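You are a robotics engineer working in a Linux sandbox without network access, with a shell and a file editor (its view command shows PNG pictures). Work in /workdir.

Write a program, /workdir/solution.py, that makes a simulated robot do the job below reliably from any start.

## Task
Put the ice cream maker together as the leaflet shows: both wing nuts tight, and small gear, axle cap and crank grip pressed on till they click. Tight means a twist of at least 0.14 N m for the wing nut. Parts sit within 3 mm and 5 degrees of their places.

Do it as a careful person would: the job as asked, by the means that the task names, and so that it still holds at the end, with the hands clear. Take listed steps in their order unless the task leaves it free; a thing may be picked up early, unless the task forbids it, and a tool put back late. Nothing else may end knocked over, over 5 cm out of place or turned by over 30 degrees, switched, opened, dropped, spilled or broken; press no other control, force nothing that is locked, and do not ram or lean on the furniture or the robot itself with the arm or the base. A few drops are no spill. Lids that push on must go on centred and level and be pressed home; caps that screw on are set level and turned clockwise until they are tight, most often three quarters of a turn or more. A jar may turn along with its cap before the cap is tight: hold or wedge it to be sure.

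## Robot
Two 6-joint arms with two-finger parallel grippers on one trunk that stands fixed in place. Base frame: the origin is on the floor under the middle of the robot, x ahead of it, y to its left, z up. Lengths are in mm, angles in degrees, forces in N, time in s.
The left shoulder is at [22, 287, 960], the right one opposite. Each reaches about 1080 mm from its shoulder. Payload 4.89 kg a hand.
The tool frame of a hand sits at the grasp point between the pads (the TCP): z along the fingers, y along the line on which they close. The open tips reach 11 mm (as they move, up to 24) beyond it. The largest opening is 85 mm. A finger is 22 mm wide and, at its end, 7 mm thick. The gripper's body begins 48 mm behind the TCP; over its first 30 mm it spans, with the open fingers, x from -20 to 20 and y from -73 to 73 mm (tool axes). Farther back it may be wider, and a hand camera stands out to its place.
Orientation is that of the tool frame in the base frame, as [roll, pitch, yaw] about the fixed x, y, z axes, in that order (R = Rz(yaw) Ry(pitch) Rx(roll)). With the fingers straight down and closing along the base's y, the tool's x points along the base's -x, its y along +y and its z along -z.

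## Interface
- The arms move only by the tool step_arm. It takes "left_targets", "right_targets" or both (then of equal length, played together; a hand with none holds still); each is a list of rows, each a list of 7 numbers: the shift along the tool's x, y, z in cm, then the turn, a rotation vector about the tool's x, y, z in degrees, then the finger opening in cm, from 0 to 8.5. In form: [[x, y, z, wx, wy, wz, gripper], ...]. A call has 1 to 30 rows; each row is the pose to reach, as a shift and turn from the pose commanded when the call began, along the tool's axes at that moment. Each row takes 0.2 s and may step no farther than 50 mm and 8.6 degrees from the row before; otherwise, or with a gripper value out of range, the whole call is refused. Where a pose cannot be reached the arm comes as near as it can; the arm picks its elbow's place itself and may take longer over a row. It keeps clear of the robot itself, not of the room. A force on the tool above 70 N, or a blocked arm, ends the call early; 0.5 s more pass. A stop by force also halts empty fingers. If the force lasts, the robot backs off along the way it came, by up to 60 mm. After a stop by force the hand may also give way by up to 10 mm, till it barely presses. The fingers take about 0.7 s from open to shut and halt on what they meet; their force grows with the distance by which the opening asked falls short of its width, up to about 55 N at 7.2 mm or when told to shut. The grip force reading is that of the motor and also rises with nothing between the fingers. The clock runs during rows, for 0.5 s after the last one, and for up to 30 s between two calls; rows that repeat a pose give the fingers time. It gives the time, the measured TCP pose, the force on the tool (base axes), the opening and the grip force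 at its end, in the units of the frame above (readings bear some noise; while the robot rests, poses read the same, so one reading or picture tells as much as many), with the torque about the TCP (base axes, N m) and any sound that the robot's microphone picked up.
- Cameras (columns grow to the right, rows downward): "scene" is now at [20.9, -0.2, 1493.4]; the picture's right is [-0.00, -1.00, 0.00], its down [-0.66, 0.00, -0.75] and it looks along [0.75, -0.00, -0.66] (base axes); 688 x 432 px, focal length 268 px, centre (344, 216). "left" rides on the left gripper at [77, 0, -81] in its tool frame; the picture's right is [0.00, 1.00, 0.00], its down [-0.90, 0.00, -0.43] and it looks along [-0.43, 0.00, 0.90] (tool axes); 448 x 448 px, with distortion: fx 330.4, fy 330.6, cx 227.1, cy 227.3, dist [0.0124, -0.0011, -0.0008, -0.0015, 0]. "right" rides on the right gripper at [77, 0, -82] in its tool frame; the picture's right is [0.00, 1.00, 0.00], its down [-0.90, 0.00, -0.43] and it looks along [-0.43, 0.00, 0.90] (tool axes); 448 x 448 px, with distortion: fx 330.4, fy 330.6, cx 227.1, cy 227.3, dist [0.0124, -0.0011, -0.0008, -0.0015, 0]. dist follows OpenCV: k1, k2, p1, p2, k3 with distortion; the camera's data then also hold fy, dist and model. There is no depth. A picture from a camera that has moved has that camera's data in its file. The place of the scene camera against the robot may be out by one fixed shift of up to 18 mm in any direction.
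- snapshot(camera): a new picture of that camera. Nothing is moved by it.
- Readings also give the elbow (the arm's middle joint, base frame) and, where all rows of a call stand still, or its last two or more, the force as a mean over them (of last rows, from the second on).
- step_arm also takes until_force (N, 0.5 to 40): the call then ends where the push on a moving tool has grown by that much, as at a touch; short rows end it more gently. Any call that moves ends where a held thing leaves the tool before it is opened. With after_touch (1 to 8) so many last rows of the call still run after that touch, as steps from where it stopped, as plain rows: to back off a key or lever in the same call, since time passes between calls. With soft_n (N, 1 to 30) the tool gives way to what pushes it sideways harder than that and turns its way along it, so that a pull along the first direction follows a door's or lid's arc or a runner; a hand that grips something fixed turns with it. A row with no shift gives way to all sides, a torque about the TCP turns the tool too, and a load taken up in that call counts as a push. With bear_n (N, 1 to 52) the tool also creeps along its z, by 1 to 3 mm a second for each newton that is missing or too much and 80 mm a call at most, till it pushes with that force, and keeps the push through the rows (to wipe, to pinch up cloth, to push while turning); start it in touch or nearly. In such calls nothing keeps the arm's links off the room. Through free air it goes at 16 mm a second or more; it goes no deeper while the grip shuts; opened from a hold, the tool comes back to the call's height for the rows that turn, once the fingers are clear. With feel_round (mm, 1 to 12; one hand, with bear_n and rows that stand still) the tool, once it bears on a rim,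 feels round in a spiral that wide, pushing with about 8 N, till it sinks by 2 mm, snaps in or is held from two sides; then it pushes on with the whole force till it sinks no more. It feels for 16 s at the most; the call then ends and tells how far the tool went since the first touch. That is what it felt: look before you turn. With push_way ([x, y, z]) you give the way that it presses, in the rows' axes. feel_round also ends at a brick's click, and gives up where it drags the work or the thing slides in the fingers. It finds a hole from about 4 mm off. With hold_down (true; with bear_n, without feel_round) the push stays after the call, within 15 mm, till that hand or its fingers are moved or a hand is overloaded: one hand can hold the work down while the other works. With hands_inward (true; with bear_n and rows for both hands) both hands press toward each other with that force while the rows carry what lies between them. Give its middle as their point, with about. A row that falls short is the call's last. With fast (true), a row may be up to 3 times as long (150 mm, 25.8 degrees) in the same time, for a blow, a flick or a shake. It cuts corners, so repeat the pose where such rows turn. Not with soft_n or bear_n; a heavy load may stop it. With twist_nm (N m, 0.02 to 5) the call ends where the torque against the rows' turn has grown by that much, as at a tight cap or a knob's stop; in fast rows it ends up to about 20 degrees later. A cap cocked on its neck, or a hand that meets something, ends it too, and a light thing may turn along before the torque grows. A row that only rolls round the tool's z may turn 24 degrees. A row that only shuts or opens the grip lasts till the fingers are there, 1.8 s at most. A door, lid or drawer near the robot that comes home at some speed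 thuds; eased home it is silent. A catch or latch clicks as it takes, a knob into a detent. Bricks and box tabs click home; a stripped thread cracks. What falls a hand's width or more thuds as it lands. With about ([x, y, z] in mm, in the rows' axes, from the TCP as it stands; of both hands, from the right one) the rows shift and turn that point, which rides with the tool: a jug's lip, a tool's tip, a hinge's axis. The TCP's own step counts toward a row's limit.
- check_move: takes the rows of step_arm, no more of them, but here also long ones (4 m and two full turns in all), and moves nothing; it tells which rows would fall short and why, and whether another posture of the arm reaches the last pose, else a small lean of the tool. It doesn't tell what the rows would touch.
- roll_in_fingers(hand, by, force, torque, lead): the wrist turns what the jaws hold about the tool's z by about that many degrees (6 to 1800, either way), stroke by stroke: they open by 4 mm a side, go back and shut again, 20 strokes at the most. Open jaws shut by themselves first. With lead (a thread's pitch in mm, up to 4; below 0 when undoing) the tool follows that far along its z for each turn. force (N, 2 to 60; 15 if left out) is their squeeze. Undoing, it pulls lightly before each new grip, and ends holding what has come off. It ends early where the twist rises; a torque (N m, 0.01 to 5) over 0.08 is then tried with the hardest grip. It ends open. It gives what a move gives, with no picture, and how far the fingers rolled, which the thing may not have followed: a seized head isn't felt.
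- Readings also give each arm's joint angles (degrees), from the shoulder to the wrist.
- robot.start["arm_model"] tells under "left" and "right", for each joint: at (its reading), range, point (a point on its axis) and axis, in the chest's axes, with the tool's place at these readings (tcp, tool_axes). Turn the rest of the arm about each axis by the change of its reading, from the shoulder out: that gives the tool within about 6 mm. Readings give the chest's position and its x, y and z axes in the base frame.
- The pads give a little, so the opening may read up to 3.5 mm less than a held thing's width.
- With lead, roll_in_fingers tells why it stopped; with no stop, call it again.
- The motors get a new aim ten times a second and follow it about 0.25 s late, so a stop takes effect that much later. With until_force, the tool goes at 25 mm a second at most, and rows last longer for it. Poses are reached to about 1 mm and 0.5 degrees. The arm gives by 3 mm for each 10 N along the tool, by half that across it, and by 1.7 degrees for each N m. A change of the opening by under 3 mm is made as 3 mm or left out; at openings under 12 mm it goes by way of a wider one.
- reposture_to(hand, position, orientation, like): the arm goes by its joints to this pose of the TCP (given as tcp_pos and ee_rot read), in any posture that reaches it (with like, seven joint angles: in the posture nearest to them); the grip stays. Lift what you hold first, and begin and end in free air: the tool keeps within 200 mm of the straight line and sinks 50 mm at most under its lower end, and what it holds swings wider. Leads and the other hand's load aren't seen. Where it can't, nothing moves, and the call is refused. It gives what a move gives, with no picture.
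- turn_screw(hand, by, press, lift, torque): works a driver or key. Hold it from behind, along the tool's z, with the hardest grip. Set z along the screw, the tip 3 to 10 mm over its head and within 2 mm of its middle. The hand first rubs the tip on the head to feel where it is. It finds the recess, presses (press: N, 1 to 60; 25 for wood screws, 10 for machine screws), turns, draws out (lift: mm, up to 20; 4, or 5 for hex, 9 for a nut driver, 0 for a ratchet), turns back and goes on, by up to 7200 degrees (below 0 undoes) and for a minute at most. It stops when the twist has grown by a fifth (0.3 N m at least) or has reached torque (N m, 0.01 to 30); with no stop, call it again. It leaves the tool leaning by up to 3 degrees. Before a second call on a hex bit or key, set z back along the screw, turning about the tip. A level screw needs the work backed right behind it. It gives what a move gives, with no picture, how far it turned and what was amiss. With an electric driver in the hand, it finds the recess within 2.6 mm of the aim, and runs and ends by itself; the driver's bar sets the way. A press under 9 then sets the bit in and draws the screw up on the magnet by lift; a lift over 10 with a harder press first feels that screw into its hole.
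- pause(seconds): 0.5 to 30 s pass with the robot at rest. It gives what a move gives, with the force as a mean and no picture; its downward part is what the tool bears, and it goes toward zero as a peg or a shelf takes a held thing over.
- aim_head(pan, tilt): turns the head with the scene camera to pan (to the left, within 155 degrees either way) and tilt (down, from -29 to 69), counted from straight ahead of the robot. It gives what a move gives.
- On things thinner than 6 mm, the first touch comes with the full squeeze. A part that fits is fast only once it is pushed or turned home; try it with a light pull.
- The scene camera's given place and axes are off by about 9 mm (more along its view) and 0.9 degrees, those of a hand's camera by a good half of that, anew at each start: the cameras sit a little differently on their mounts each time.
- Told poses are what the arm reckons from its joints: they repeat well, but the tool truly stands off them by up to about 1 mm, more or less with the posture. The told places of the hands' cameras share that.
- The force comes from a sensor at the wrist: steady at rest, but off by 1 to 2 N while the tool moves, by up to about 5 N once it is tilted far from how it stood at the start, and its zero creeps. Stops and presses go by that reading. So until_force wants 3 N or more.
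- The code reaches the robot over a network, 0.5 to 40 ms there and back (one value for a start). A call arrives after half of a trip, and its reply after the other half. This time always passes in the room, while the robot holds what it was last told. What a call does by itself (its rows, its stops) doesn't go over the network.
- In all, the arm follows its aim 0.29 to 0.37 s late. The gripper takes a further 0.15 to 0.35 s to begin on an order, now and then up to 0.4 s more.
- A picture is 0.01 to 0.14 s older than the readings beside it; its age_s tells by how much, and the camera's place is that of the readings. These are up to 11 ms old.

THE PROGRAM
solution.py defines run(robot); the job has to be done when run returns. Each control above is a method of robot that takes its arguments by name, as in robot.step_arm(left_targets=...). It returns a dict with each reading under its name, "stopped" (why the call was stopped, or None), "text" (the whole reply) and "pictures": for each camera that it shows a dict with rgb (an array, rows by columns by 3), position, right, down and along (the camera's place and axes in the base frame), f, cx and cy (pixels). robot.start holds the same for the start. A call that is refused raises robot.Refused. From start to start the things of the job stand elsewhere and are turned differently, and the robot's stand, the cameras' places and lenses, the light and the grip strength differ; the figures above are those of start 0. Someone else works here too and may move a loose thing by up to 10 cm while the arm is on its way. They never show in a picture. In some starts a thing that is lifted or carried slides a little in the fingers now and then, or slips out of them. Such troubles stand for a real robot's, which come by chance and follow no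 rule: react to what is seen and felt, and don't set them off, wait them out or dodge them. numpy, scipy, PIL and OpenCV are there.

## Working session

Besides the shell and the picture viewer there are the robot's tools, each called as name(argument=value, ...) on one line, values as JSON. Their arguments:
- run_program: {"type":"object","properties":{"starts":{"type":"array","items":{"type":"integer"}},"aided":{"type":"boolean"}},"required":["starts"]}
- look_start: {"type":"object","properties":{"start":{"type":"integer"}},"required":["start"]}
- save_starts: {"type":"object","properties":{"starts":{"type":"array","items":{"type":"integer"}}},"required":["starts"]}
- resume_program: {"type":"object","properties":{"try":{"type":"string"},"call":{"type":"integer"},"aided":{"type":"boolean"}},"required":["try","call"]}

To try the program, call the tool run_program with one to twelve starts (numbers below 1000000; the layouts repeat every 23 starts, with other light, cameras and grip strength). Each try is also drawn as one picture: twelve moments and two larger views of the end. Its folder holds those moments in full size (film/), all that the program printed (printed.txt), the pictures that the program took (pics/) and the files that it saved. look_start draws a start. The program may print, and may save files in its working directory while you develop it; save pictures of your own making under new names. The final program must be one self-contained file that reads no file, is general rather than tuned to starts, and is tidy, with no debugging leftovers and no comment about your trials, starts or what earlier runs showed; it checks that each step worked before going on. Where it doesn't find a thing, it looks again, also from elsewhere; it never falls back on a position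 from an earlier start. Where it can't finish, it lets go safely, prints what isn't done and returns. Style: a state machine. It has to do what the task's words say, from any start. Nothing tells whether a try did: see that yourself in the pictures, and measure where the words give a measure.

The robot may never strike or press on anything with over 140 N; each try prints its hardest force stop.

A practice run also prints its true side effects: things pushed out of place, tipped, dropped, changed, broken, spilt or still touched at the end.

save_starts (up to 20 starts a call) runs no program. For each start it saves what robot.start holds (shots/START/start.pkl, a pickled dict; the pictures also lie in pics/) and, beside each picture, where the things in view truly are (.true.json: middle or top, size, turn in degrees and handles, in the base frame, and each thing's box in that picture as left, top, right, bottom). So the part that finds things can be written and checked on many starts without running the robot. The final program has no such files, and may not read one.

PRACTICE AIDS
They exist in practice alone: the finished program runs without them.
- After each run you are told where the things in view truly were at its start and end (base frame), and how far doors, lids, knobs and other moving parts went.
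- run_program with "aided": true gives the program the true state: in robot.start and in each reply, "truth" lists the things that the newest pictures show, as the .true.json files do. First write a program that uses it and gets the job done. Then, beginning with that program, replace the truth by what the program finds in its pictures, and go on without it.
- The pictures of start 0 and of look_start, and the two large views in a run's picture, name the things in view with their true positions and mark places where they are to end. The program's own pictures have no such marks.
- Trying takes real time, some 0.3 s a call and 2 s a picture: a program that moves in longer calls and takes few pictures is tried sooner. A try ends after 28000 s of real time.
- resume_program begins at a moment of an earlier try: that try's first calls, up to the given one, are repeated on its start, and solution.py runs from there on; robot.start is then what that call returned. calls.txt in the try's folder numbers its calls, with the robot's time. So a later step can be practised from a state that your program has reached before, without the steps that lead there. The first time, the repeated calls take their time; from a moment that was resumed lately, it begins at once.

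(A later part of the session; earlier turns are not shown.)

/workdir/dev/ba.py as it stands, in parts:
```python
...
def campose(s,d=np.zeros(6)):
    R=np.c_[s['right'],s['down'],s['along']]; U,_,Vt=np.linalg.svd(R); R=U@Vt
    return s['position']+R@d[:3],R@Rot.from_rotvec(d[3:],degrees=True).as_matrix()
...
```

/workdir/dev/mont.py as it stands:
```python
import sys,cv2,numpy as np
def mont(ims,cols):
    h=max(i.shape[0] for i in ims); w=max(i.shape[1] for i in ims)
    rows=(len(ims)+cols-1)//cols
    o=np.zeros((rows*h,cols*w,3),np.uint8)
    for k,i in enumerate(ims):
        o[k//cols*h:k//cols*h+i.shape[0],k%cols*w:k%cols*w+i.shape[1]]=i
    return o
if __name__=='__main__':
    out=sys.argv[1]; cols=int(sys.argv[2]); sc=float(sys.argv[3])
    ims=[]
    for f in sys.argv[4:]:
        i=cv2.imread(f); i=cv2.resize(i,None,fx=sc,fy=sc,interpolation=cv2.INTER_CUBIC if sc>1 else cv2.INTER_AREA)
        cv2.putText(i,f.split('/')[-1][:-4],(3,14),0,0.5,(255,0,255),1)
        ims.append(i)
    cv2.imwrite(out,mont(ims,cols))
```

View /workdir/dev/m1.png

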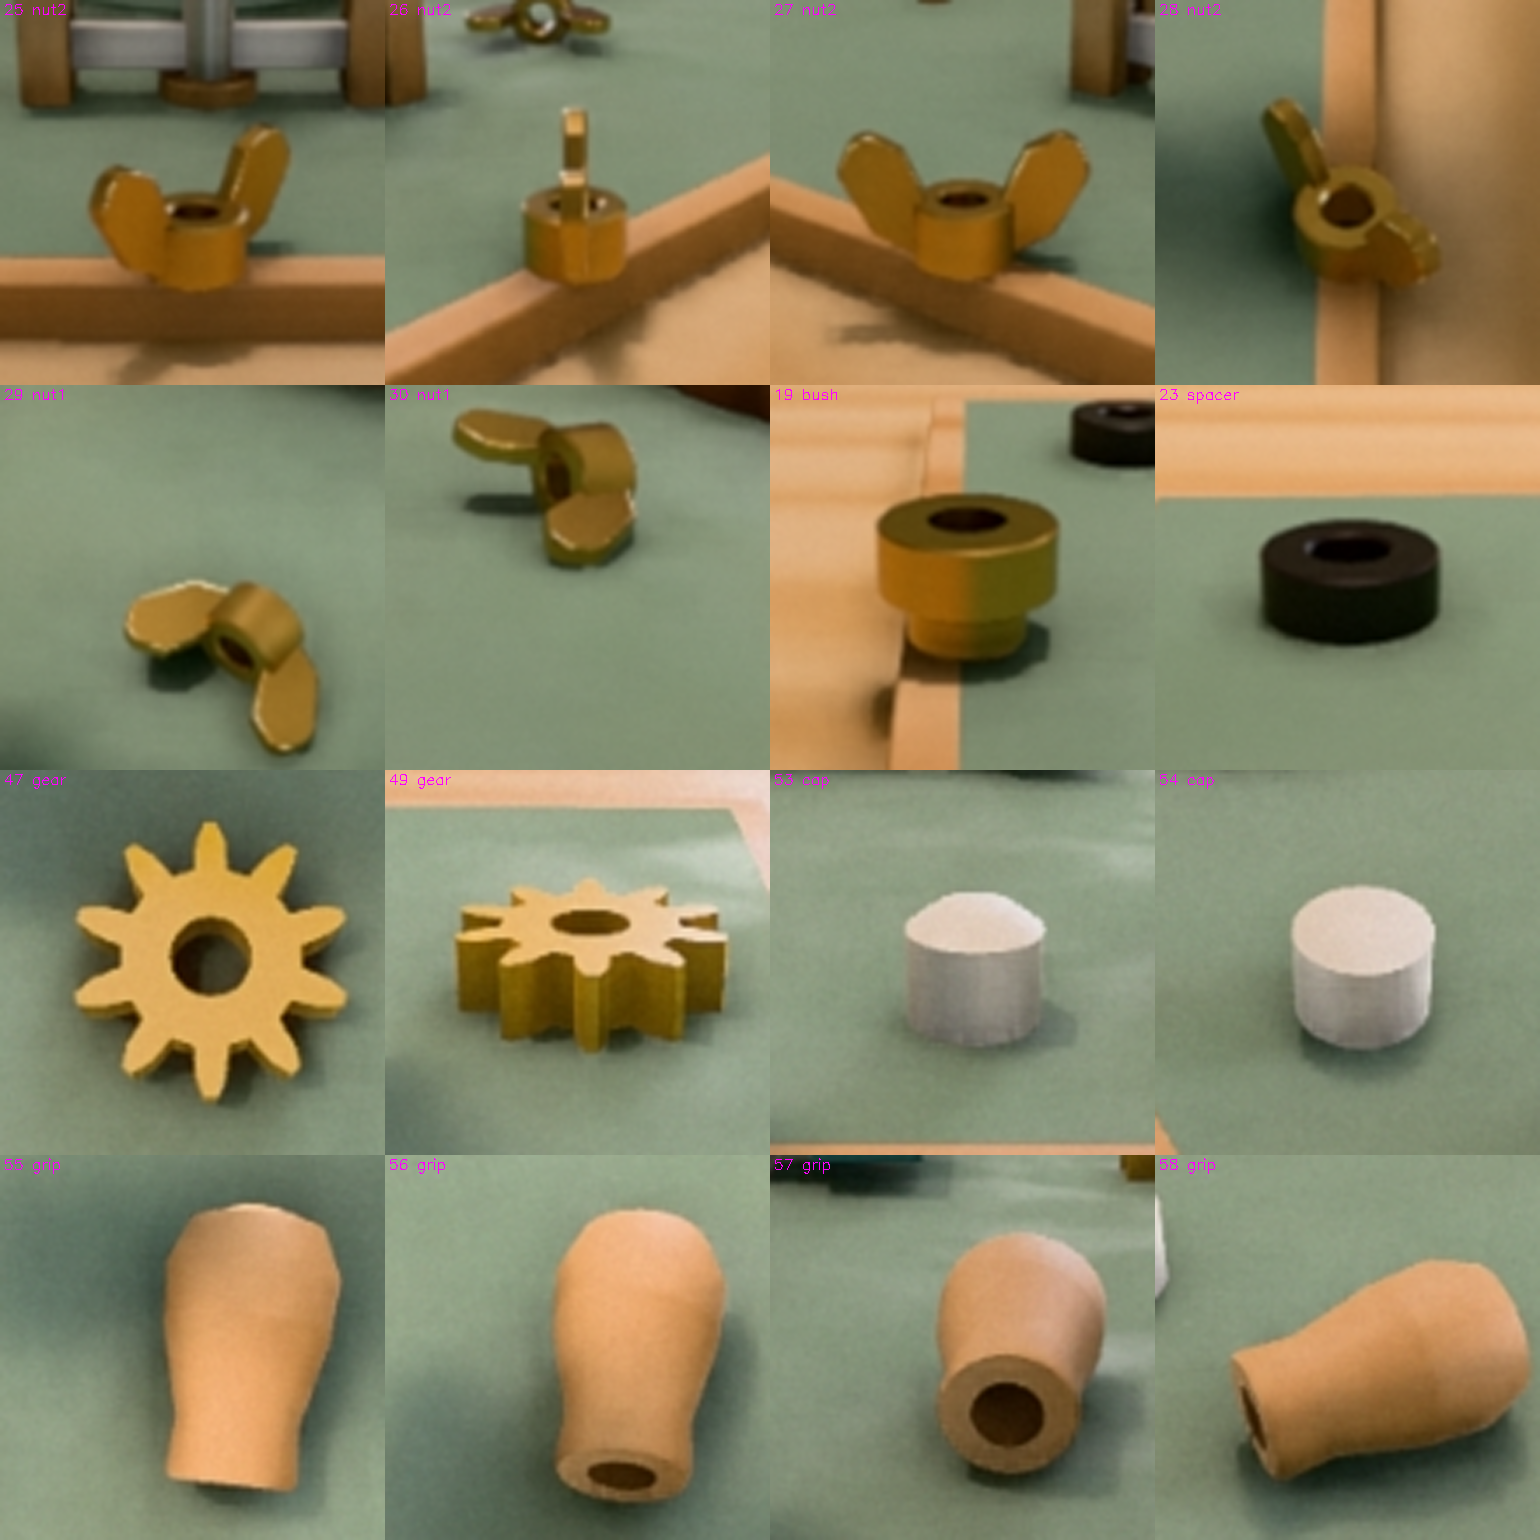

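View /workdir/dev/m.png

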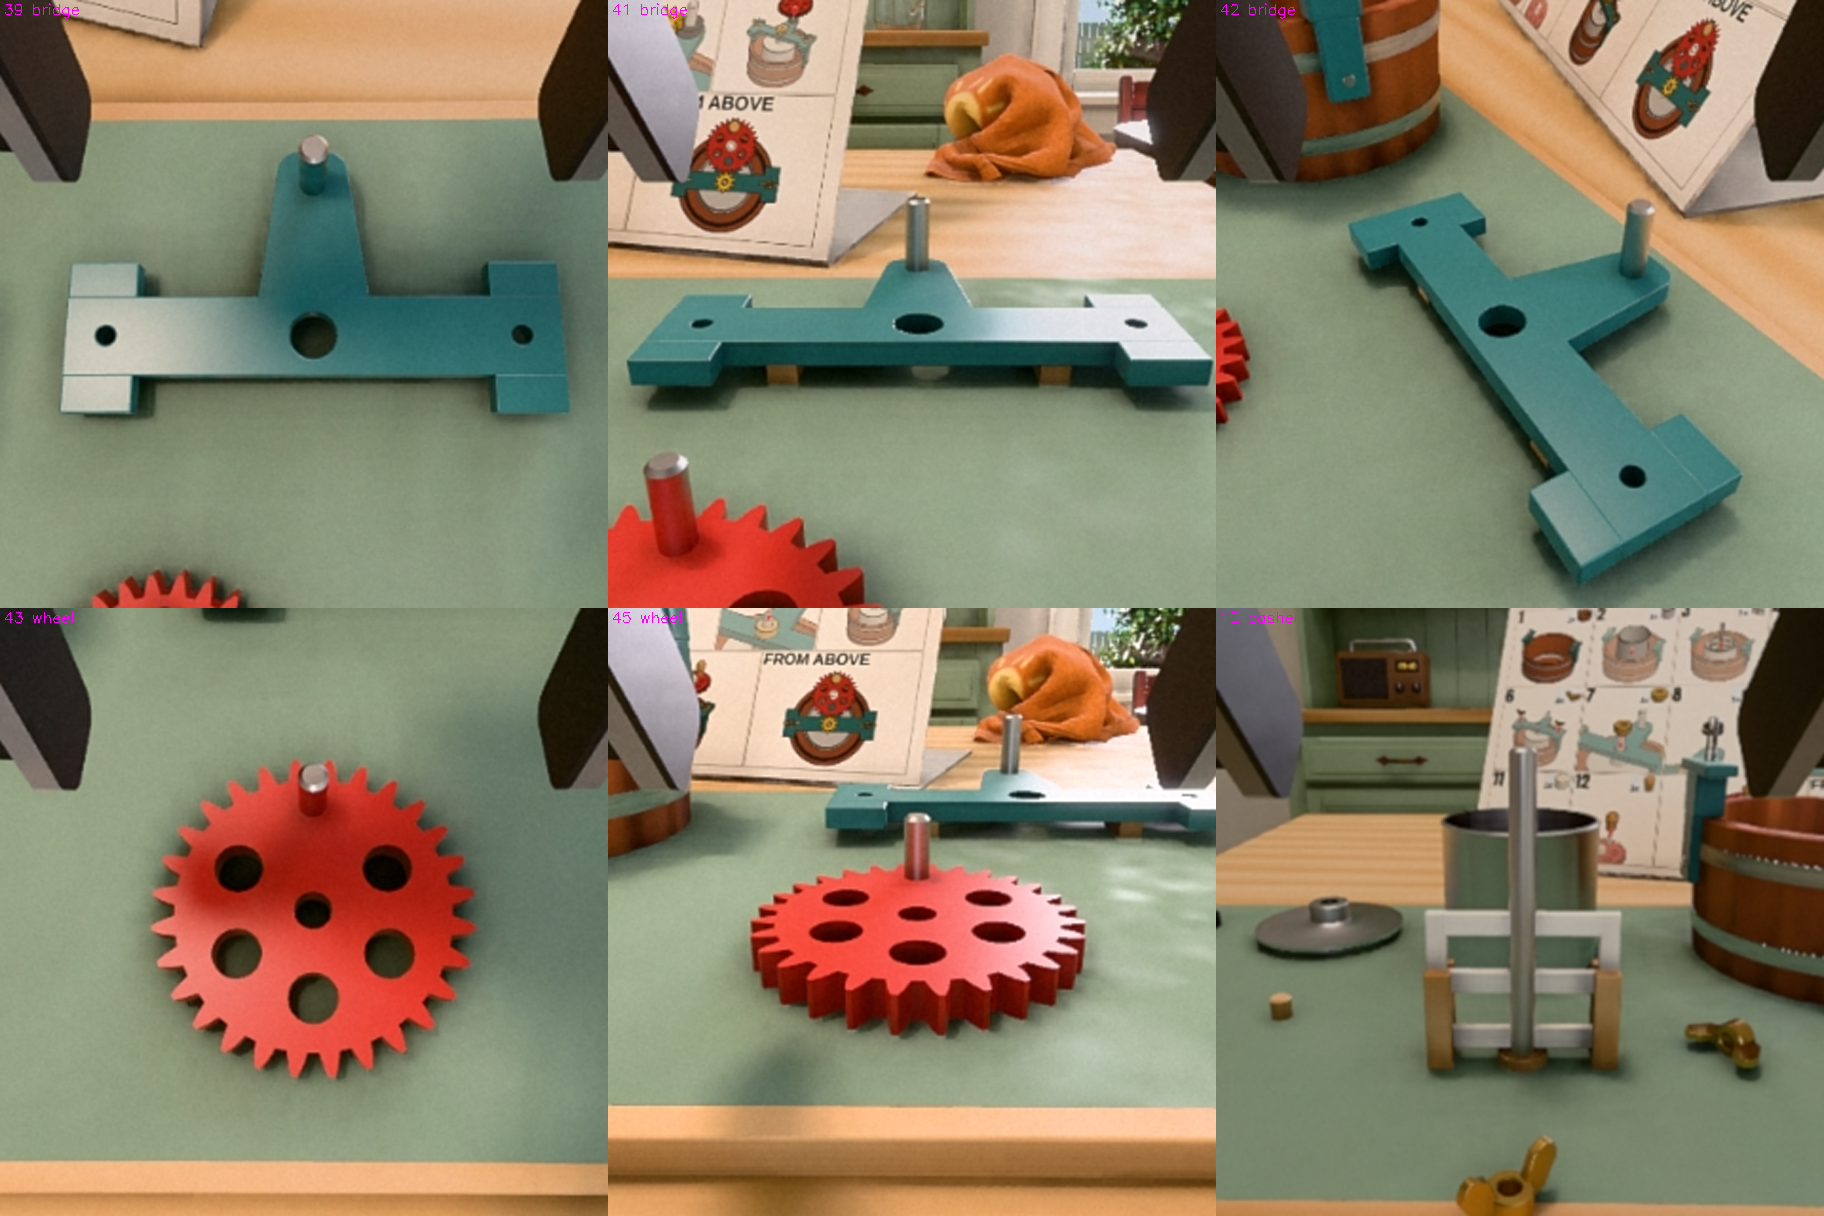

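```bash
mkdir -p /workdir/src; cd /workdir; cat > src/10_geometry.py <<'E'
# ---------------------------------------------------------------- geometry

UP = np.array([0.0, 0.0, 1.0])


def unit(v):
    v = np.asarray(v, float)
    return v / np.maximum(np.linalg.norm(v, axis=-1, keepdims=True), 1e-12)


def turn(axis, degrees):
    """Rotation matrix about an axis."""
    return Rotation.from_rotvec(unit(axis) * degrees, degrees=True).as_matrix()


def rotvec(matrix):
    return Rotation.from_matrix(matrix).as_rotvec(degrees=True)


def angle_between(a, b):
    return np.degrees(np.arccos(np.clip(unit(a) @ unit(b), -1, 1)))


def swing(a, b):
    """The shortest rotation that takes direction a to direction b."""
    axis = np.cross(a, b)
    if np.linalg.norm(axis) < 1e-9:
        axis = np.cross(a, (0.3, 0.5, 0.8))
    return turn(axis, angle_between(a, b))


def heading(v):
    return np.degrees(np.arctan2(v[1], v[0]))


def wrap(degrees, period=360.0):
    return (degrees + period / 2) % period - period / 2


def frame(position=(0, 0, 0), rotation=np.eye(3)):
    pose = np.eye(4)
    pose[:3, :3], pose[:3, 3] = rotation, position
    return pose


def inverse(pose):
    return frame(-pose[:3, :3].T @ pose[:3, 3], pose[:3, :3].T)


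def apply(pose, points):
    return np.asarray(points, float) @ pose[:3, :3].T + pose[:3, 3]


def shifted(pose, shift):
    return frame(pose[:3, 3] + shift, pose[:3, :3])


def turned(pose, rotation, about):
    return frame(about + rotation @ (pose[:3, 3] - about), rotation @ pose[:3, :3])


def tilt_of(pose):
    return angle_between(pose[:3, 2], UP)


def circle(radius, count=24):
    a = np.arange(count) * 2 * np.pi / count
    return radius * np.c_[np.cos(a), np.sin(a)]


def loft(rings, closed=False):
    """Vertices and triangles of the skin over rings of equally many points."""
    rings = np.asarray(rings, float)
    count, n = rings.shape[:2]
    i, j = np.arange(n), (np.arange(n) + 1) % n
    faces = []
    for k in range(count if closed else count - 1):
        a, b = k * n, (k + 1) % count * n
        faces += [np.c_[a + i, a + j, b + j], np.c_[a + i, b + j, b + i]]
    vertices = rings.reshape(-1, 3)
    if not closed:
        low, top = np.full(n, len(vertices)), (count - 1) * n
        faces += [np.c_[low, j, i], np.c_[low + 1, top + i, top + j]]
        vertices = np.vstack([vertices, rings[0].mean(0), rings[-1].mean(0)])
    return vertices, np.vstack(faces)


def lathe(profile, at=(0, 0), closed=False, count=24):
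    """A round solid from (radius, height) pairs that run up its outside."""
    return loft([np.c_[circle(r, count) + at, np.full(count, z)] for r, z in profile], closed)


def rod(radius, low, high, at=(0, 0), count=16):
    return lathe([(radius, low), (radius, high)], at, count=count)


def prism(outline, low, high):
    """A solid over a counter-clockwise outline that is star-shaped about its mean point."""
    return loft([np.c_[outline, np.full(len(outline), z)] for z in (low, high)])


def box(x, y, z):
    (x0, x1), (y0, y1) = sorted(x), sorted(y)
    return prism([(x0, y0), (x1, y0), (x1, y1), (x0, y1)], *z)


def placed(solid, pose):
    return apply(pose, solid[0]), solid[1]


class Shape:
    """A union of solids, with the edges that can show as lines in a picture."""

    def __init__(self, *solids):
        starts = np.cumsum([0] + [len(v) for v, _ in solids])
        self.vertices = np.vstack([v for v, _ in solids])
        self.faces = np.vstack([f + s for (_, f), s in zip(solids, starts)])
        a, b, c = self.vertices[self.faces.T]
        self.normals = unit(np.cross(b - a, c - a))
        pairs = np.sort(np.vstack([self.faces[:, k] for k in ([0, 1], [1, 2], [2, 0])]), axis=1)
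        order = np.lexsort(pairs.T)
        sides = (order % len(self.faces)).reshape(-1, 2)
        bend = np.einsum('ij,ij->i', *self.normals[sides.T])
        bent = bend < 0.9999
        self.edges, self.sides, self.sharp = pairs[order[::2]][bent], sides[bent], bend[bent] < 0.72
        self.middle = (self.vertices.min(0) + self.vertices.max(0)) / 2
        self.radius = np.linalg.norm(self.vertices - self.middle, axis=1).max()

    def facing(self, eye):
        return np.einsum('ij,ij->i', self.normals, eye - self.vertices[self.faces[:, 0]]) > 0
E
cat > src/30_vision.py <<'E'
# ---------------------------------------------------------------- pictures and outline fitting

class View:
    """A picture with its camera's pose; blockers are (shape, pose) pairs that may hide things."""

    def __init__(self, picture, pose, blockers=()):
        self.picture, self.pose, self.blockers = picture, pose, list(blockers)
        self.rgb = np.asarray(picture['rgb'], np.float32)
        self.focal = np.array([picture['f'], picture.get('fy', picture['f'])], float)
        self.centre = np.array([picture['cx'], picture['cy']], float)
        self.lens = np.array(picture.get('dist', np.zeros(5)), float)
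        self.size = np.array(self.rgb.shape[1::-1])
        self.smooth = cv2.GaussianBlur(self.rgb, (0, 0), 0.6)

    @property
    def eye(self):
        return self.pose[:3, 3]

    def project(self, points):
        """Pixels and depths of points in the base frame."""
        local = (np.asarray(points, float) - self.eye) @ self.pose[:3, :3]
        depth = np.maximum(local[..., 2], 1.0)
        x, y = local[..., 0] / depth, local[..., 1] / depth
        k1, k2, p1, p2, _ = self.lens
        near = x * x + y * y < 2
        r2 = near * (x * x + y * y)
        gain = 1 + r2 * (k1 + k2 * r2)
        u = x * gain + near * (2 * p1 * x * y + p2 * (r2 + 2 * x * x))
        v = y * gain + near * (2 * p2 * x * y + p1 * (r2 + 2 * y * y))
        return np.stack([u, v], -1) * self.focal + self.centre, depth

    def rays(self, pixels):
        """Directions through pixels, in the camera's axes."""
        matrix = np.array([[self.focal[0], 0, self.centre[0]], [0, self.focal[1], self.centre[1]], [0, 0, 1]])
        flat = cv2.undistortPoints(np.asarray(pixels, float).reshape(-1, 1, 2), matrix, self.lens)[:, 0]
        return np.c_[flat, np.ones(len(flat))]

    def on_level(self, pixels, height):
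        """Where the rays through pixels meet a level plane."""
        rays = self.rays(pixels) @ self.pose[:3, :3].T
        return self.eye + rays * ((height - self.eye[2]) / np.minimum(rays[:, 2], -1e-3))[:, None]

    def inside(self, pixels, margin=3):
        return np.all((pixels > margin) & (pixels < self.size - 1 - margin), axis=-1)

    def sample(self, pixels):
        pixels = pixels.astype(np.float32)
        return cv2.remap(self.smooth, pixels[..., 0], pixels[..., 1], cv2.INTER_CUBIC,
                         borderMode=cv2.BORDER_REPLICATE)

    def hidden(self, points, things):
        """Which points lie behind a face of the given (shape, pose) pairs."""
        rays = points - self.eye
        length = np.linalg.norm(rays, axis=1)
        rays = rays / length[:, None]
        covered = np.zeros(len(points), bool)
        for shape, pose in things:
            to_middle = apply(pose, shape.middle) - self.eye
            along = np.clip(rays @ to_middle, 0, length)
            close = np.linalg.norm(rays * along[:, None] - to_middle, axis=1) < shape.radius
            close = np.flatnonzero(close & ~covered)
            if len(close) == 0:
                continue
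            eye = apply(inverse(pose), self.eye)
            front = shape.facing(eye)
            a, b, c = shape.vertices[shape.faces[front].T] - eye
            local = rays[close] @ pose[:3, :3]
            ray, face = np.nonzero((local @ np.cross(a, b).T < 0) & (local @ np.cross(b, c).T < 0)
                                   & (local @ np.cross(c, a).T < 0))
            normal = shape.normals[front][face]
            reach = np.einsum('ij,ij->i', normal, a[face]) / np.einsum('ij,ij->i', normal, local[ray])
            covered[close[ray[reach < length[close[ray]] - 0.4]]] = True
        return covered

    def outline(self, shape, pose, count=160):
        """Points on the lines that a shape would show: places, pixels, normals in the picture."""
        front = shape.facing(apply(inverse(pose), self.eye))[shape.sides]
        lines = shape.edges[(front[:, 0] != front[:, 1]) | (shape.sharp & front[:, 0])]
        ends = apply(pose, shape.vertices)[lines]
        pixels, _ = self.project(ends)
        step = pixels[:, 1] - pixels[:, 0]
        length = np.clip(np.linalg.norm(step, axis=1), 1e-6, 500)
        total = np.cumsum(length)
        count = int(min(count, total[-1] / 1.5)) + 1
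        spot = (np.arange(count) + 0.5) * total[-1] / count
        line = np.searchsorted(total, spot)
        share = 1 - (total[line] - spot) / length[line]
        points = ends[line, 0] + share[:, None] * (ends[line, 1] - ends[line, 0])
        pixels, depth = self.project(points)
        keep = self.inside(pixels) & (depth > 20)
        keep[keep] = ~self.hidden(points[keep], [(shape, pose)] + self.blockers)
        return points[keep], pixels[keep], unit(step[line[keep]][:, ::-1] * (1, -1))

    def edge_profile(self, pixels, normals, reach):
        """Offsets along the normals, and how strongly a line runs across each offset."""
        offsets = np.arange(-2 * reach - 1, 2 * reach + 2) / 2
        spots = pixels[:, None] + offsets[:, None] * normals[:, None]
        side = normals[:, None, ::-1] * (0.8, -0.8)
        one, other = self.sample(spots + side), self.sample(spots - side)
        mean = (one + other) / 2
        across = np.linalg.norm(mean[:, 2:] - mean[:, :-2], axis=2)
        lengthwise = np.linalg.norm(one - other, axis=2)[:, 1:-1] / 1.6
        return offsets[1:-1], np.maximum(across - lengthwise, 0) / (mean[:, 1:-1].mean(axis=2) + 40)

    def edges_near(self, pixels, normals, reach):
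        """For each outline point, the offset of the likeliest edge and its trust from 0 to 1."""
        offsets, strength = self.edge_profile(pixels, normals, reach)
        before, here, after = strength[:, :-2], strength[:, 1:-1], strength[:, 2:]
        trust = (here >= before) * (here >= after) * here ** 2 / (here ** 2 + 0.07 ** 2)
        best = np.argmax(trust * here ** 0.3 * np.exp(-(offsets[1:-1] / reach) ** 2), axis=1)
        before, here, after, trust = (a[np.arange(len(best)), best] for a in (before, here, after, trust))
        nudge = 0.25 * (after - before) / np.maximum(2 * here - before - after, 1e-6)
        return offsets[1:-1][best] + np.clip(nudge, -0.25, 0.25), trust

    def gradient(self, points, normals):
        """How far each point's pixel goes along its normal for a shift of the point."""
        local = (points - self.eye) @ self.pose[:3, :3]
        slope = np.c_[normals, -np.einsum('ij,ij->i', normals, local[:, :2]) / local[:, 2]]
        return slope * (self.focal[0] / local[:, 2:]) @ self.pose[:3, :3].T
E
cat > dev/head.py <<'E'
import numpy as np, cv2, pickle, time, sys, os
from scipy.spatial.transform import Rotation
from scipy.optimize import least_squares
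E
cat > dev/geo.py <<'E'
exec(open('/workdir/dev/head.py').read()); exec(open('/workdir/src/10_geometry.py').read()); exec(open('/workdir/src/30_vision.py').read())
sys.path.insert(0,'/workdir/dev')
from ba import campose
from mont import mont
S=pickle.load(open('/workdir/runs/006_start4/shots.pkl','rb')); D=pickle.load(open('/workdir/runs/006_start4/cal.pkl','rb'))
def view(k):
    s=S[k]; p,R=campose(s,D[s['cam']]); v=View(s,frame(p,R))
    v.tool=frame(s['p'],s['R']); w=s['width']
    v.blockers=[(Shape(box((-13,13),(sg*(w/2-1),sg*(w/2+30)),(-50,12))),v.tool) for sg in(1,-1)]
    return v
def draw(v,items,sc=None,size=440):
    P=np.vstack([v.outline(sh,po,900)[1] for sh,po in items])
    c=(P.min(0)+P.max(0))/2; r=(P.max(0)-P.min(0)).max()/2+6; sc=size/2/r
    M=np.array([[-sc,0,size/2+sc*c[0]],[0,-sc,size/2+sc*c[1]]])
    im=cv2.warpAffine(np.ascontiguousarray(v.picture['rgb'][...,::-1]),M,(size,size),flags=cv2.INTER_CUBIC)
    for p in P@M[:,:2].T+M[:,2]: cv2.circle(im,tuple(np.round(p).astype(int)),1,(255,0,255),-1)
    return im
def pfit(fn,par,pose,ks,free,dof=(0,1,2),reaches=(6,4,3,2,2,2)):
    V=[view(k) for k in ks]; par=dict(par); free=free.split()
    for reach in reaches:
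        sh=fn(**par); A=[];b=[];W=[]
        dV=[(fn(**{**par,k:par[k]+0.01}).vertices-sh.vertices)/0.01 for k in free]
        for v in V:
            X,px,n=v.outline(sh,pose,500)
            if not len(X): continue
            off,tr=v.edges_near(px,n,reach); g=v.gradient(X,n)
            loc=apply(inverse(pose),X); a,c=sh.vertices[sh.edges.T]; d=c-a
            t=np.clip(((loc[:,None]-a)*d).sum(2)/(d*d).sum(1),0,1); e=np.argmin(np.linalg.norm(loc[:,None]-a-t[...,None]*d,axis=2),1); t=t[np.arange(len(e)),e][:,None]
            J=[((q[sh.edges[e,0]]*(1-t)+q[sh.edges[e,1]]*t)@pose[:3,:3].T*g).sum(1) for q in dV]
            Jp=np.c_[g,np.cross(X-pose[:3,3],g)*np.pi/180][:,list(dof)]
            A.append(np.column_stack(J+[Jp]));b.append(off);W.append(tr)
        A,b,W=np.vstack(A),np.concatenate(b),np.concatenate(W); x=np.zeros(A.shape[1])
        for it in range(6):
            w=W/(1+((b-A@x)/(reach/4))**2); x=np.linalg.solve(A.T@(A*w[:,None])+np.eye(len(x))*1,A.T@(w*b))
        for k,dx in zip(free,x): par[k]+=dx
        d=np.zeros(6); d[list(dof)]=x[len(free):]
        pose=frame(pose[:3,3]+d[:3],Rotation.from_rotvec(d[3:],degrees=True).as_matrix()@pose[:3,:3])
    print(fn.__name__,pose[:3,3].round(2),Rotation.from_matrix(pose[:3,:3]).as_euler('xyz',degrees=True).round(1),{k:round(float(par[k]),2) for k in free},'res',np.median(abs(b-A@x)).round(2))
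    return [draw(v,[(fn(**par),pose)]) for v in V]
def P(x,y,z,yaw=0): return frame((x,y,z),turn(UP,yaw))
def teeth(n,root,tip,wr,wm,wt,phase=0):
    mid=(root+tip)/2; t=np.array([(root,-wr),(mid,-wm),(tip,-wt),(tip,wt),(mid,wm),(root,wr)])
    return np.vstack([t@turn(UP,phase+360*k/n)[:2,:2].T for k in range(n)])
E
cat > dev/g1.py <<'E'
exec(open('/workdir/dev/geo.py').read())
ims=[]
def bush(R,r,h,H,hole): return Shape(lathe([(r,0),(r,h),(R,h),(R,H),(hole,H),(hole,0)],closed=True))
ims+=pfit(bush,dict(R=12,r=8,h=7,H=17,hole=5.3),P(791,411,759),[17,18,19,20],'R r h H hole')[2:]
def spacer(R,H,hole): return Shape(lathe([(R,0),(R,H),(hole,H),(hole,0)],closed=True))
ims+=pfit(spacer,dict(R=12,H=9,hole=5.3),P(882,378,759),[21,22,23,24],'R H hole')[3:]
def cap(R,h,r,H): return Shape(lathe([(R,0),(R,h),(r,H)]))
ims+=pfit(cap,dict(R=9,h=13,r=4,H=16),P(680,-285,759),[51,52,53,54],'R h r H')[2:3]
def gear(root,tip,wr,wm,wt,H,hole): return Shape(prism(teeth(10,root,tip,wr,wm,wt),0,H),rod(hole,0,H))
ims+=pfit(gear,dict(root=11.3,tip=17.5,wr=2.2,wm=2,wt=.8,H=10,hole=5.2),P(833,-382,759,0),[47,48,49,50],'root tip wr wm wt H hole',(0,1,2,5))[1:3]
def wheel(root,tip,wr,wm,wt,H,hole,rh,Rh,pin,Rp,Hp): return Shape(prism(teeth(30,root,tip,wr,wm,wt,6),0,H),rod(hole,0,H),*[rod(rh,0,H,c) for c in circle(Rh,6)[1:]],lathe([(pin,H),(pin,Hp-1),(pin-1,Hp)],(Rp,0)))
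ims+=pfit(wheel,dict(root=38.5,tip=44.5,wr=2.7,wm=2,wt=.7,H=10,hole=5,rh=6.8,Rh=23.5,pin=4,Rp=32,Hp=30),P(715,-180,759,0),[43,44,45,46],'root tip wr wm wt H hole rh Rh pin Rp Hp',(0,1,2,5))[1:3]
def bridge(L,w,H,pl,pw,a0,a1,al,ae,at,hole,hs,ys,ax,ar,aH):
    o=[(-w,-L),(w,-L),(w,-a0),(al,-a1),(ae,-at),(ae,at),(al,a1),(w,a0),(w,L),(-w,L)]
    return Shape(prism(o,0,H),*[box((sx*w,sx*pw),(sy*pl,sy*L),(0,H)) for sx in(1,-1) for sy in(1,-1)],rod(hole,0,H),rod(hs,0,H,(0,ys)),rod(hs,0,H,(0,-ys)),lathe([(ar,H),(ar,aH-1),(ar-1,aH)],(ax,0)))
ims+=pfit(bridge,dict(L=88,w=15,H=9,pl=62,pw=27,a0=20,a1=13,al=64,ae=70,at=6,hole=8.5,hs=4,ys=74,ax=56,ar=5,aH=39),P(840,-230,767,0),[39,40,41,42],'L w H pl pw a0 a1 al ae at hole hs ys ax ar aH',(0,1,2,5),(8,6,4,3,2,2,2))[::3]
def nut(R,h,hole,t,**k):
    o=np.array([[k[f'x{i}'],k[f'z{i}']] for i in range(7)]); w=placed(prism(o,-t,t),frame(rotation=turn((1,0,0),90)))
    return Shape(lathe([(R,0),(R,h),(hole,h),(hole,0)],closed=True),w,placed(w,frame(rotation=turn(UP,180))))
o=[(6,1.5),(13.5,5.5),(17.5,13),(16.5,17.5),(13,19),(9,16),(5.5,8.5)]
par=dict(R=7,h=9,hole=3.2,t=1.6,**{f'{c}{i}':v for i,p in enumerate(o) for c,v in zip('xz',p)})
ims+=pfit(nut,par,P(644,173,759,-49),[25,26,27,28,11],' '.join(par),(0,1,2,5))[:3:2]
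def cover(R,h0,h1,r,h2,H,hole): return Shape(lathe([(R,h0),(R,h1),(r,h2),(r,H),(hole,H),(hole,h0)],closed=True,count=48))
ims+=pfit(cover,dict(R=44,h0=4,h1=6,r=11,h2=14,H=22,hole=5.5),P(870,290,759),[14,15,16,21,22,23,24],'R h0 h1 r h2 H hole',(0,1))[1:3]
def can(R,Rb,H,t,fl,sr,sh,si): return Shape(lathe([(Rb,0),(R,H),(R-t,H),(Rb-t,fl)],count=48),lathe([(sr,fl),(sr,sh),(si,sh),(si,fl)],closed=True))
ims+=pfit(can,dict(R=42.5,Rb=42,H=78,t=1.5,fl=2,sr=8,sh=8,si=5.5),P(837,172,759),[8,9,10,11,13,0],'R Rb H t fl sr sh si',(0,1))[:3:2]
cv2.imwrite('/workdir/dev/m.png',mont(ims,4))
E
time python3 dev/g1.py
```

```text
bush [791.19 411.15 760.3 ] [0. 0. 0.] {'R': 11.55, 'r': 7.96, 'h': 6.61, 'H': 16.37, 'hole': 5.11} res 0.39
spacer [882.23 378.16 760.07] [0. 0. 0.] {'R': 11.75, 'H': 8.11, 'hole': 5.26} res 0.34
cap [ 679.86 -285.03  760.86] [0. 0. 0.] {'R': 9.13, 'h': 12.37, 'r': 5.55, 'H': 15.23} res 0.27
gear [ 833.04 -382.01  760.18] [0.  0.  0.6] {'root': 11.35, 'tip': 17.76, 'wr': 2.21, 'wm': 2.11, 'wt': 0.8, 'H': 9.81, 'hole': 4.99} res 0.27
wheel [ 715.29 -179.83  760.6 ] [0.  0.  0.1] {'root': 38.3, 'tip': 44.82, 'wr': 3.17, 'wm': 1.21, 'wt': 0.8, 'H': 9.16, 'hole': 5.04, 'rh': 6.67, 'Rh': 24.03, 'pin': 3.92, 'Rp': 31.0, 'Hp': 28.88} res 0.8
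bridge [ 840.08 -230.    767.83] [0.  0.  0.1] {'L': 87.66, 'w': 13.99, 'H': 8.58, 'pl': 63.13, 'pw': 26.72, 'a0': 20.07, 'a1': 12.42, 'al': 64.91, 'ae': 69.77, 'at': 7.92, 'hole': 8.15, 'hs': 3.28, 'ys': 73.46, 'ax': 56.91, 'ar': 4.69, 'aH': 38.8} res 0.38
nut [644.24 173.35 759.93] [  0.    0.  -49.3] {'R': 7.03, 'h': 8.17, 'hole': 2.99, 't': 1.34, 'x0': 6.05, 'z0': 0.6, 'x1': 12.3, 'z1': 4.13, 'x2': 16.69, 'z2': 12.78, 'x3': 15.5, 'z3': 15.84, 'x4': 13.34, 'z4': 17.94, 'x5': 8.0, 'z5': 15.2, 'x6': 5.24, 'z6': 8.5} res 0.48
cover [870.91 290.34 759.  ] [0. 0. 0.] {'R': 44.68, 'h0': 6.59, 'h1': 6.66, 'r': 10.91, 'h2': 11.45, 'H': 21.97, 'hole': 4.88} res 0.44
can [836.69 172.18 759.  ] [0. 0. 0.] {'R': 41.83, 'Rb': 41.26, 'H': 77.06, 't': 0.06, 'fl': 3.04, 'sr': 8.45, 'sh': 8.06, 'si': 6.17} res 0.64
real	0m3.946s
user	0m5.191s
sys	0m0.220s
```

View /workdir/dev/m.png

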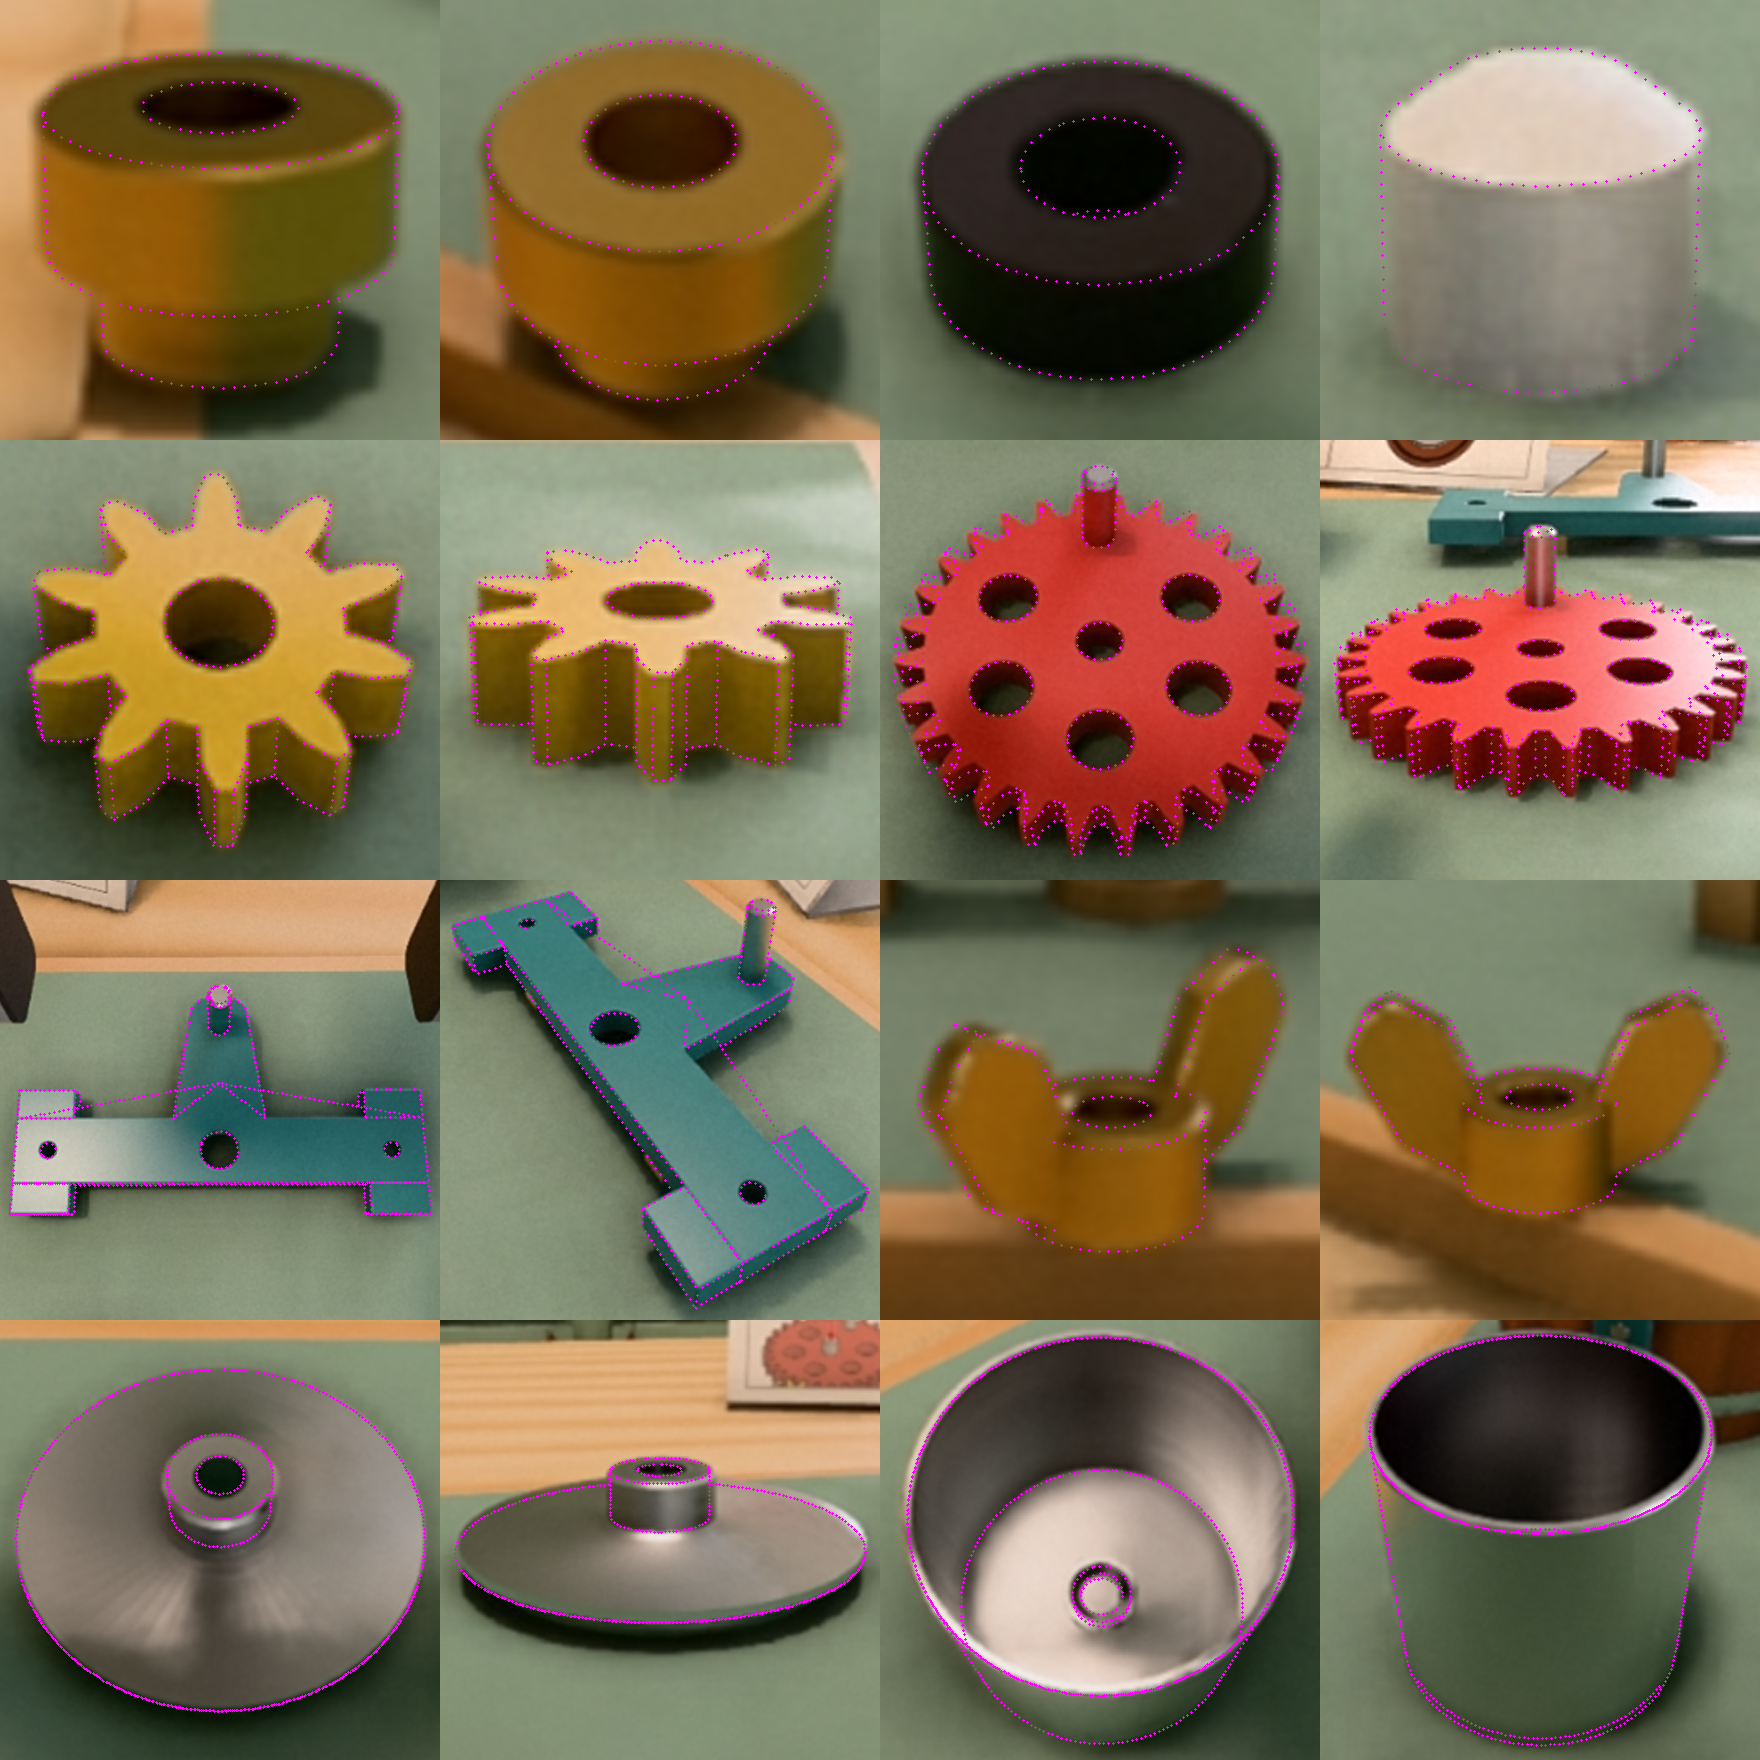

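```bash
cd /workdir; python3 - <<'E'
import re
s=open('src/10_geometry.py').read()
s=s.replace('''def prism(outline, low, high):
    """A solid over a counter-clockwise outline that is star-shaped about its mean point."""
    return loft([np.c_[outline, np.full(len(outline), z)] for z in (low, high)])
''','''def prism(outline, low, high, hub=None):
    """A solid over a counter-clockwise outline that is star-shaped about the hub or its mean."""
    vertices, faces = loft([np.c_[outline, np.full(len(outline), z)] for z in (low, high)])
    if hub is not None:
        vertices[-2:, :2] = hub
    return vertices, faces
''')
open('src/10_geometry.py','w').write(s)
E
cat > dev/g2.py <<'E'
exec(open('/workdir/dev/geo.py').read())
ims=[]
def wheel(root,tip,wr,wm,wt,H,hole,rh,Rh,pin,Rp,Hp): return Shape(prism(teeth(28,root,tip,wr,wm,wt,180/28),0,H),rod(hole,0,H),*[rod(rh,0,H,c) for c in circle(Rh,6)[1:]],lathe([(pin,H),(pin,Hp-1),(pin-1,Hp)],(Rp,0)))
ims+=pfit(wheel,dict(root=38.3,tip=44.8,wr=2.9,wm=2,wt=.8,H=10,hole=5,rh=6.7,Rh=24,pin=4,Rp=31,Hp=30),P(715,-180,760,0),[43,44,45,46],'root tip wr wm wt H hole rh Rh pin Rp Hp',(0,1,2,5))[1:2]
def bridge(L,w,H,pl,pw,a0,a1,al,ae,at,hole,hs,ys,ax,ar,aH):
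    o=[(-w,-L),(w,-L),(w,-a0),(al,-a1),(ae,-at),(ae,at),(al,a1),(w,a0),(w,L),(-w,L)]
    return Shape(prism(o,0,H,(0,0)),*[box((sx*w,sx*pw),(sy*pl,sy*L),(0,H)) for sx in(1,-1) for sy in(1,-1)],rod(hole,0,H),rod(hs,0,H,(0,ys)),rod(hs,0,H,(0,-ys)),lathe([(ar,H),(ar,aH-1),(ar-1,aH)],(ax,0)))
ims+=pfit(bridge,dict(L=88,w=14,H=9,pl=63,pw=27,a0=20,a1=13,al=64,ae=70,at=8,hole=8.2,hs=3.3,ys=73.5,ax=57,ar=4.7,aH=39),P(840,-230,767.5,0),[39,40,41,42],'L w H pl pw a0 a1 al ae at hole hs ys ax ar aH',(0,1,2,5),(3,2,2,2))[3:]
def tub(R,Rb,H,t,fl,Ri,ro,ri,rh,y0,y1,lx,z0,z1,sr,ys,sH,px,p0,p1,pz):
    o=[lathe([(Rb,0),(R,H),(R-t,H),(Ri,fl)],count=48),lathe([(ro,fl),(ro,rh),(ri,rh),(ri,fl)],closed=True,count=48)]
    for s in(1,-1): o+=[box((-lx,lx),(s*y0,s*y1),(z0,z1)),rod(sr,z1,sH,(0,s*ys)),box((-px,px),(s*p0,s*p1),(pz,z0))]
    return Shape(*o)
par=dict(R=78,Rb=68,H=78,t=9,fl=10,Ri=60,ro=46,ri=43,rh=16,y0=65,y1=82,lx=26,z0=101,z1=107,sr=3,ys=73.5,sH=129,px=12,p0=68,p1=81,pz=78)
ims+=pfit(tub,par,P(840,0,760),[0,1,2,3,4,5,6,7,9,10,12,31,32,33,34,35,36,37,38],' '.join(par),(0,1,5),(8,6,4,3,2,2,2))[0:15:2]
def dasher(r,H,W,t,z0,z1,z2,z3,z4,z5,b):
    return Shape(lathe([(r,0),(r,H-1),(r-1,H)]),box((-t,t),(-W,W),(z0,z1)),box((-t,t),(-W,W),(z2,z3)),box((-t,t),(-W,W),(z4,z5)),box((-t,t),(W-b,W),(z0,z5)),box((-t,t),(-W+b,-W),(z0,z5)))
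par=dict(r=4.7,H=121,W=36.5,t=2,z0=9,z1=18,z2=31,z3=40,z4=54,z5=63,b=7)
ims+=pfit(dasher,par,P(725,170,760),[11,12,13,8,9,10],' '.join(par),(0,1,3,4,5),(4,3,2,2,2))[:3]
def grip(hole,**k): return Shape(lathe([(k['r0'],0)]+[(k[f'r{i}'],k[f'z{i}']) for i in range(1,6)]),rod(hole,0,10))
par=dict(hole=4,r0=8.5,r1=7.8,z1=8,r2=10.7,z2=21,r3=11.3,z3=27,r4=9.5,z4=33,r5=4.5,z5=36)
print([t for k in (55,56,57,58) for t in S[k]['truth'] if 'grip' in t['name']])
for ks in ([56],[55],[58],[57]):
    t=[t for t in S[ks[0]]['truth'] if 'grip' in t['name']][0]
    R=turn((0,1,0),86); po=frame(np.array(t['centre'])+[0,0,1]-R[:,2]*18,R)
    ims+=pfit(grip,par,po,ks,'',(0,1,5),(8,6,4,3,2,2))
    if ks[0]==56: pass
cv2.imwrite('/workdir/dev/m.png',mont(ims,4))
E
time python3 dev/g2.py
```

```text
wheel [ 715.26 -179.85  760.08] [0.  0.  0.1] {'root': 38.43, 'tip': 44.7, 'wr': 2.73, 'wm': 2.14, 'wt': 0.75, 'H': 9.65, 'hole': 5.04, 'rh': 6.66, 'Rh': 24.02, 'pin': 3.89, 'Rp': 31.01, 'Hp': 29.57} res 0.29
bridge [ 840.1  -230.    767.86] [0.  0.  0.1] {'L': 87.67, 'w': 14.03, 'H': 8.55, 'pl': 63.11, 'pw': 26.72, 'a0': 19.95, 'a1': 12.45, 'al': 64.8, 'ae': 69.8, 'at': 7.75, 'hole': 8.2, 'hs': 3.24, 'ys': 73.48, 'ax': 56.9, 'ar': 4.71, 'aH': 38.74} res 0.32
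tub [8.4015e+02 3.1000e-01 7.6000e+02] [0.  0.  0.1] {'R': 78.1, 'Rb': 71.6, 'H': 79.2, 't': 8.83, 'fl': 10.0, 'Ri': 65.62, 'ro': 45.3, 'ri': 45.23, 'rh': 20.36, 'y0': 66.6, 'y1': 82.27, 'lx': 26.74, 'z0': 102.57, 'z1': 107.16, 'sr': 2.98, 'ys': 73.55, 'sH': 129.24, 'px': 10.76, 'p0': 67.16, 'p1': 82.17, 'pz': 80.44} res 0.39
dasher [725.45 170.21 760.  ] [-0.1 -0.1  0.1] {'r': 4.8, 'H': 120.87, 'W': 36.47, 't': 2.03, 'z0': 5.19, 'z1': 14.22, 'z2': 29.47, 'z3': 37.97, 'z4': 52.83, 'z5': 61.4, 'b': 8.06} res 0.45
[{'name': 'crank grip', 'centre': [700.0, -334.0, 770.0], 'size': [23.0, 23.0, 36.0], 'yaw': -106.0, 'tilt': 85, 'foot_top_z': [753.0, 787.0]}, {'name': 'crank grip', 'centre': [700.0, -334.0, 770.0], 'size': [23.0, 23.0, 36.0], 'yaw': -106.0, 'tilt': 85, 'foot_top_z': [753.0, 787.0]}, {'name': 'crank grip', 'centre': [700.0, -334.0, 770.0], 'size': [23.0, 23.0, 36.0], 'yaw': -106.0, 'tilt': 85, 'foot_top_z': [753.0, 787.0]}, {'name': 'crank grip', 'centre': [700.0, -334.0, 770.0], 'size': [23.0, 23.0, 36.0], 'yaw': -106.0, 'tilt': 85, 'foot_top_z': [753.0, 787.0]}]
grip [ 681.69 -332.48  769.74] [ 0.  86.  -5.9] {} res 0.61
grip [ 681.85 -332.24  769.74] [-0.  86.  -6.1] {} res 0.38
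grip [ 681.73 -332.95  769.74] [ 0.  86.  -6.3] {} res 0.56
grip [ 681.39 -332.11  769.74] [ 0.  86.  -6.5] {} res 0.69
real	0m6.863s
user	0m11.379s
sys	0m0.560s
```

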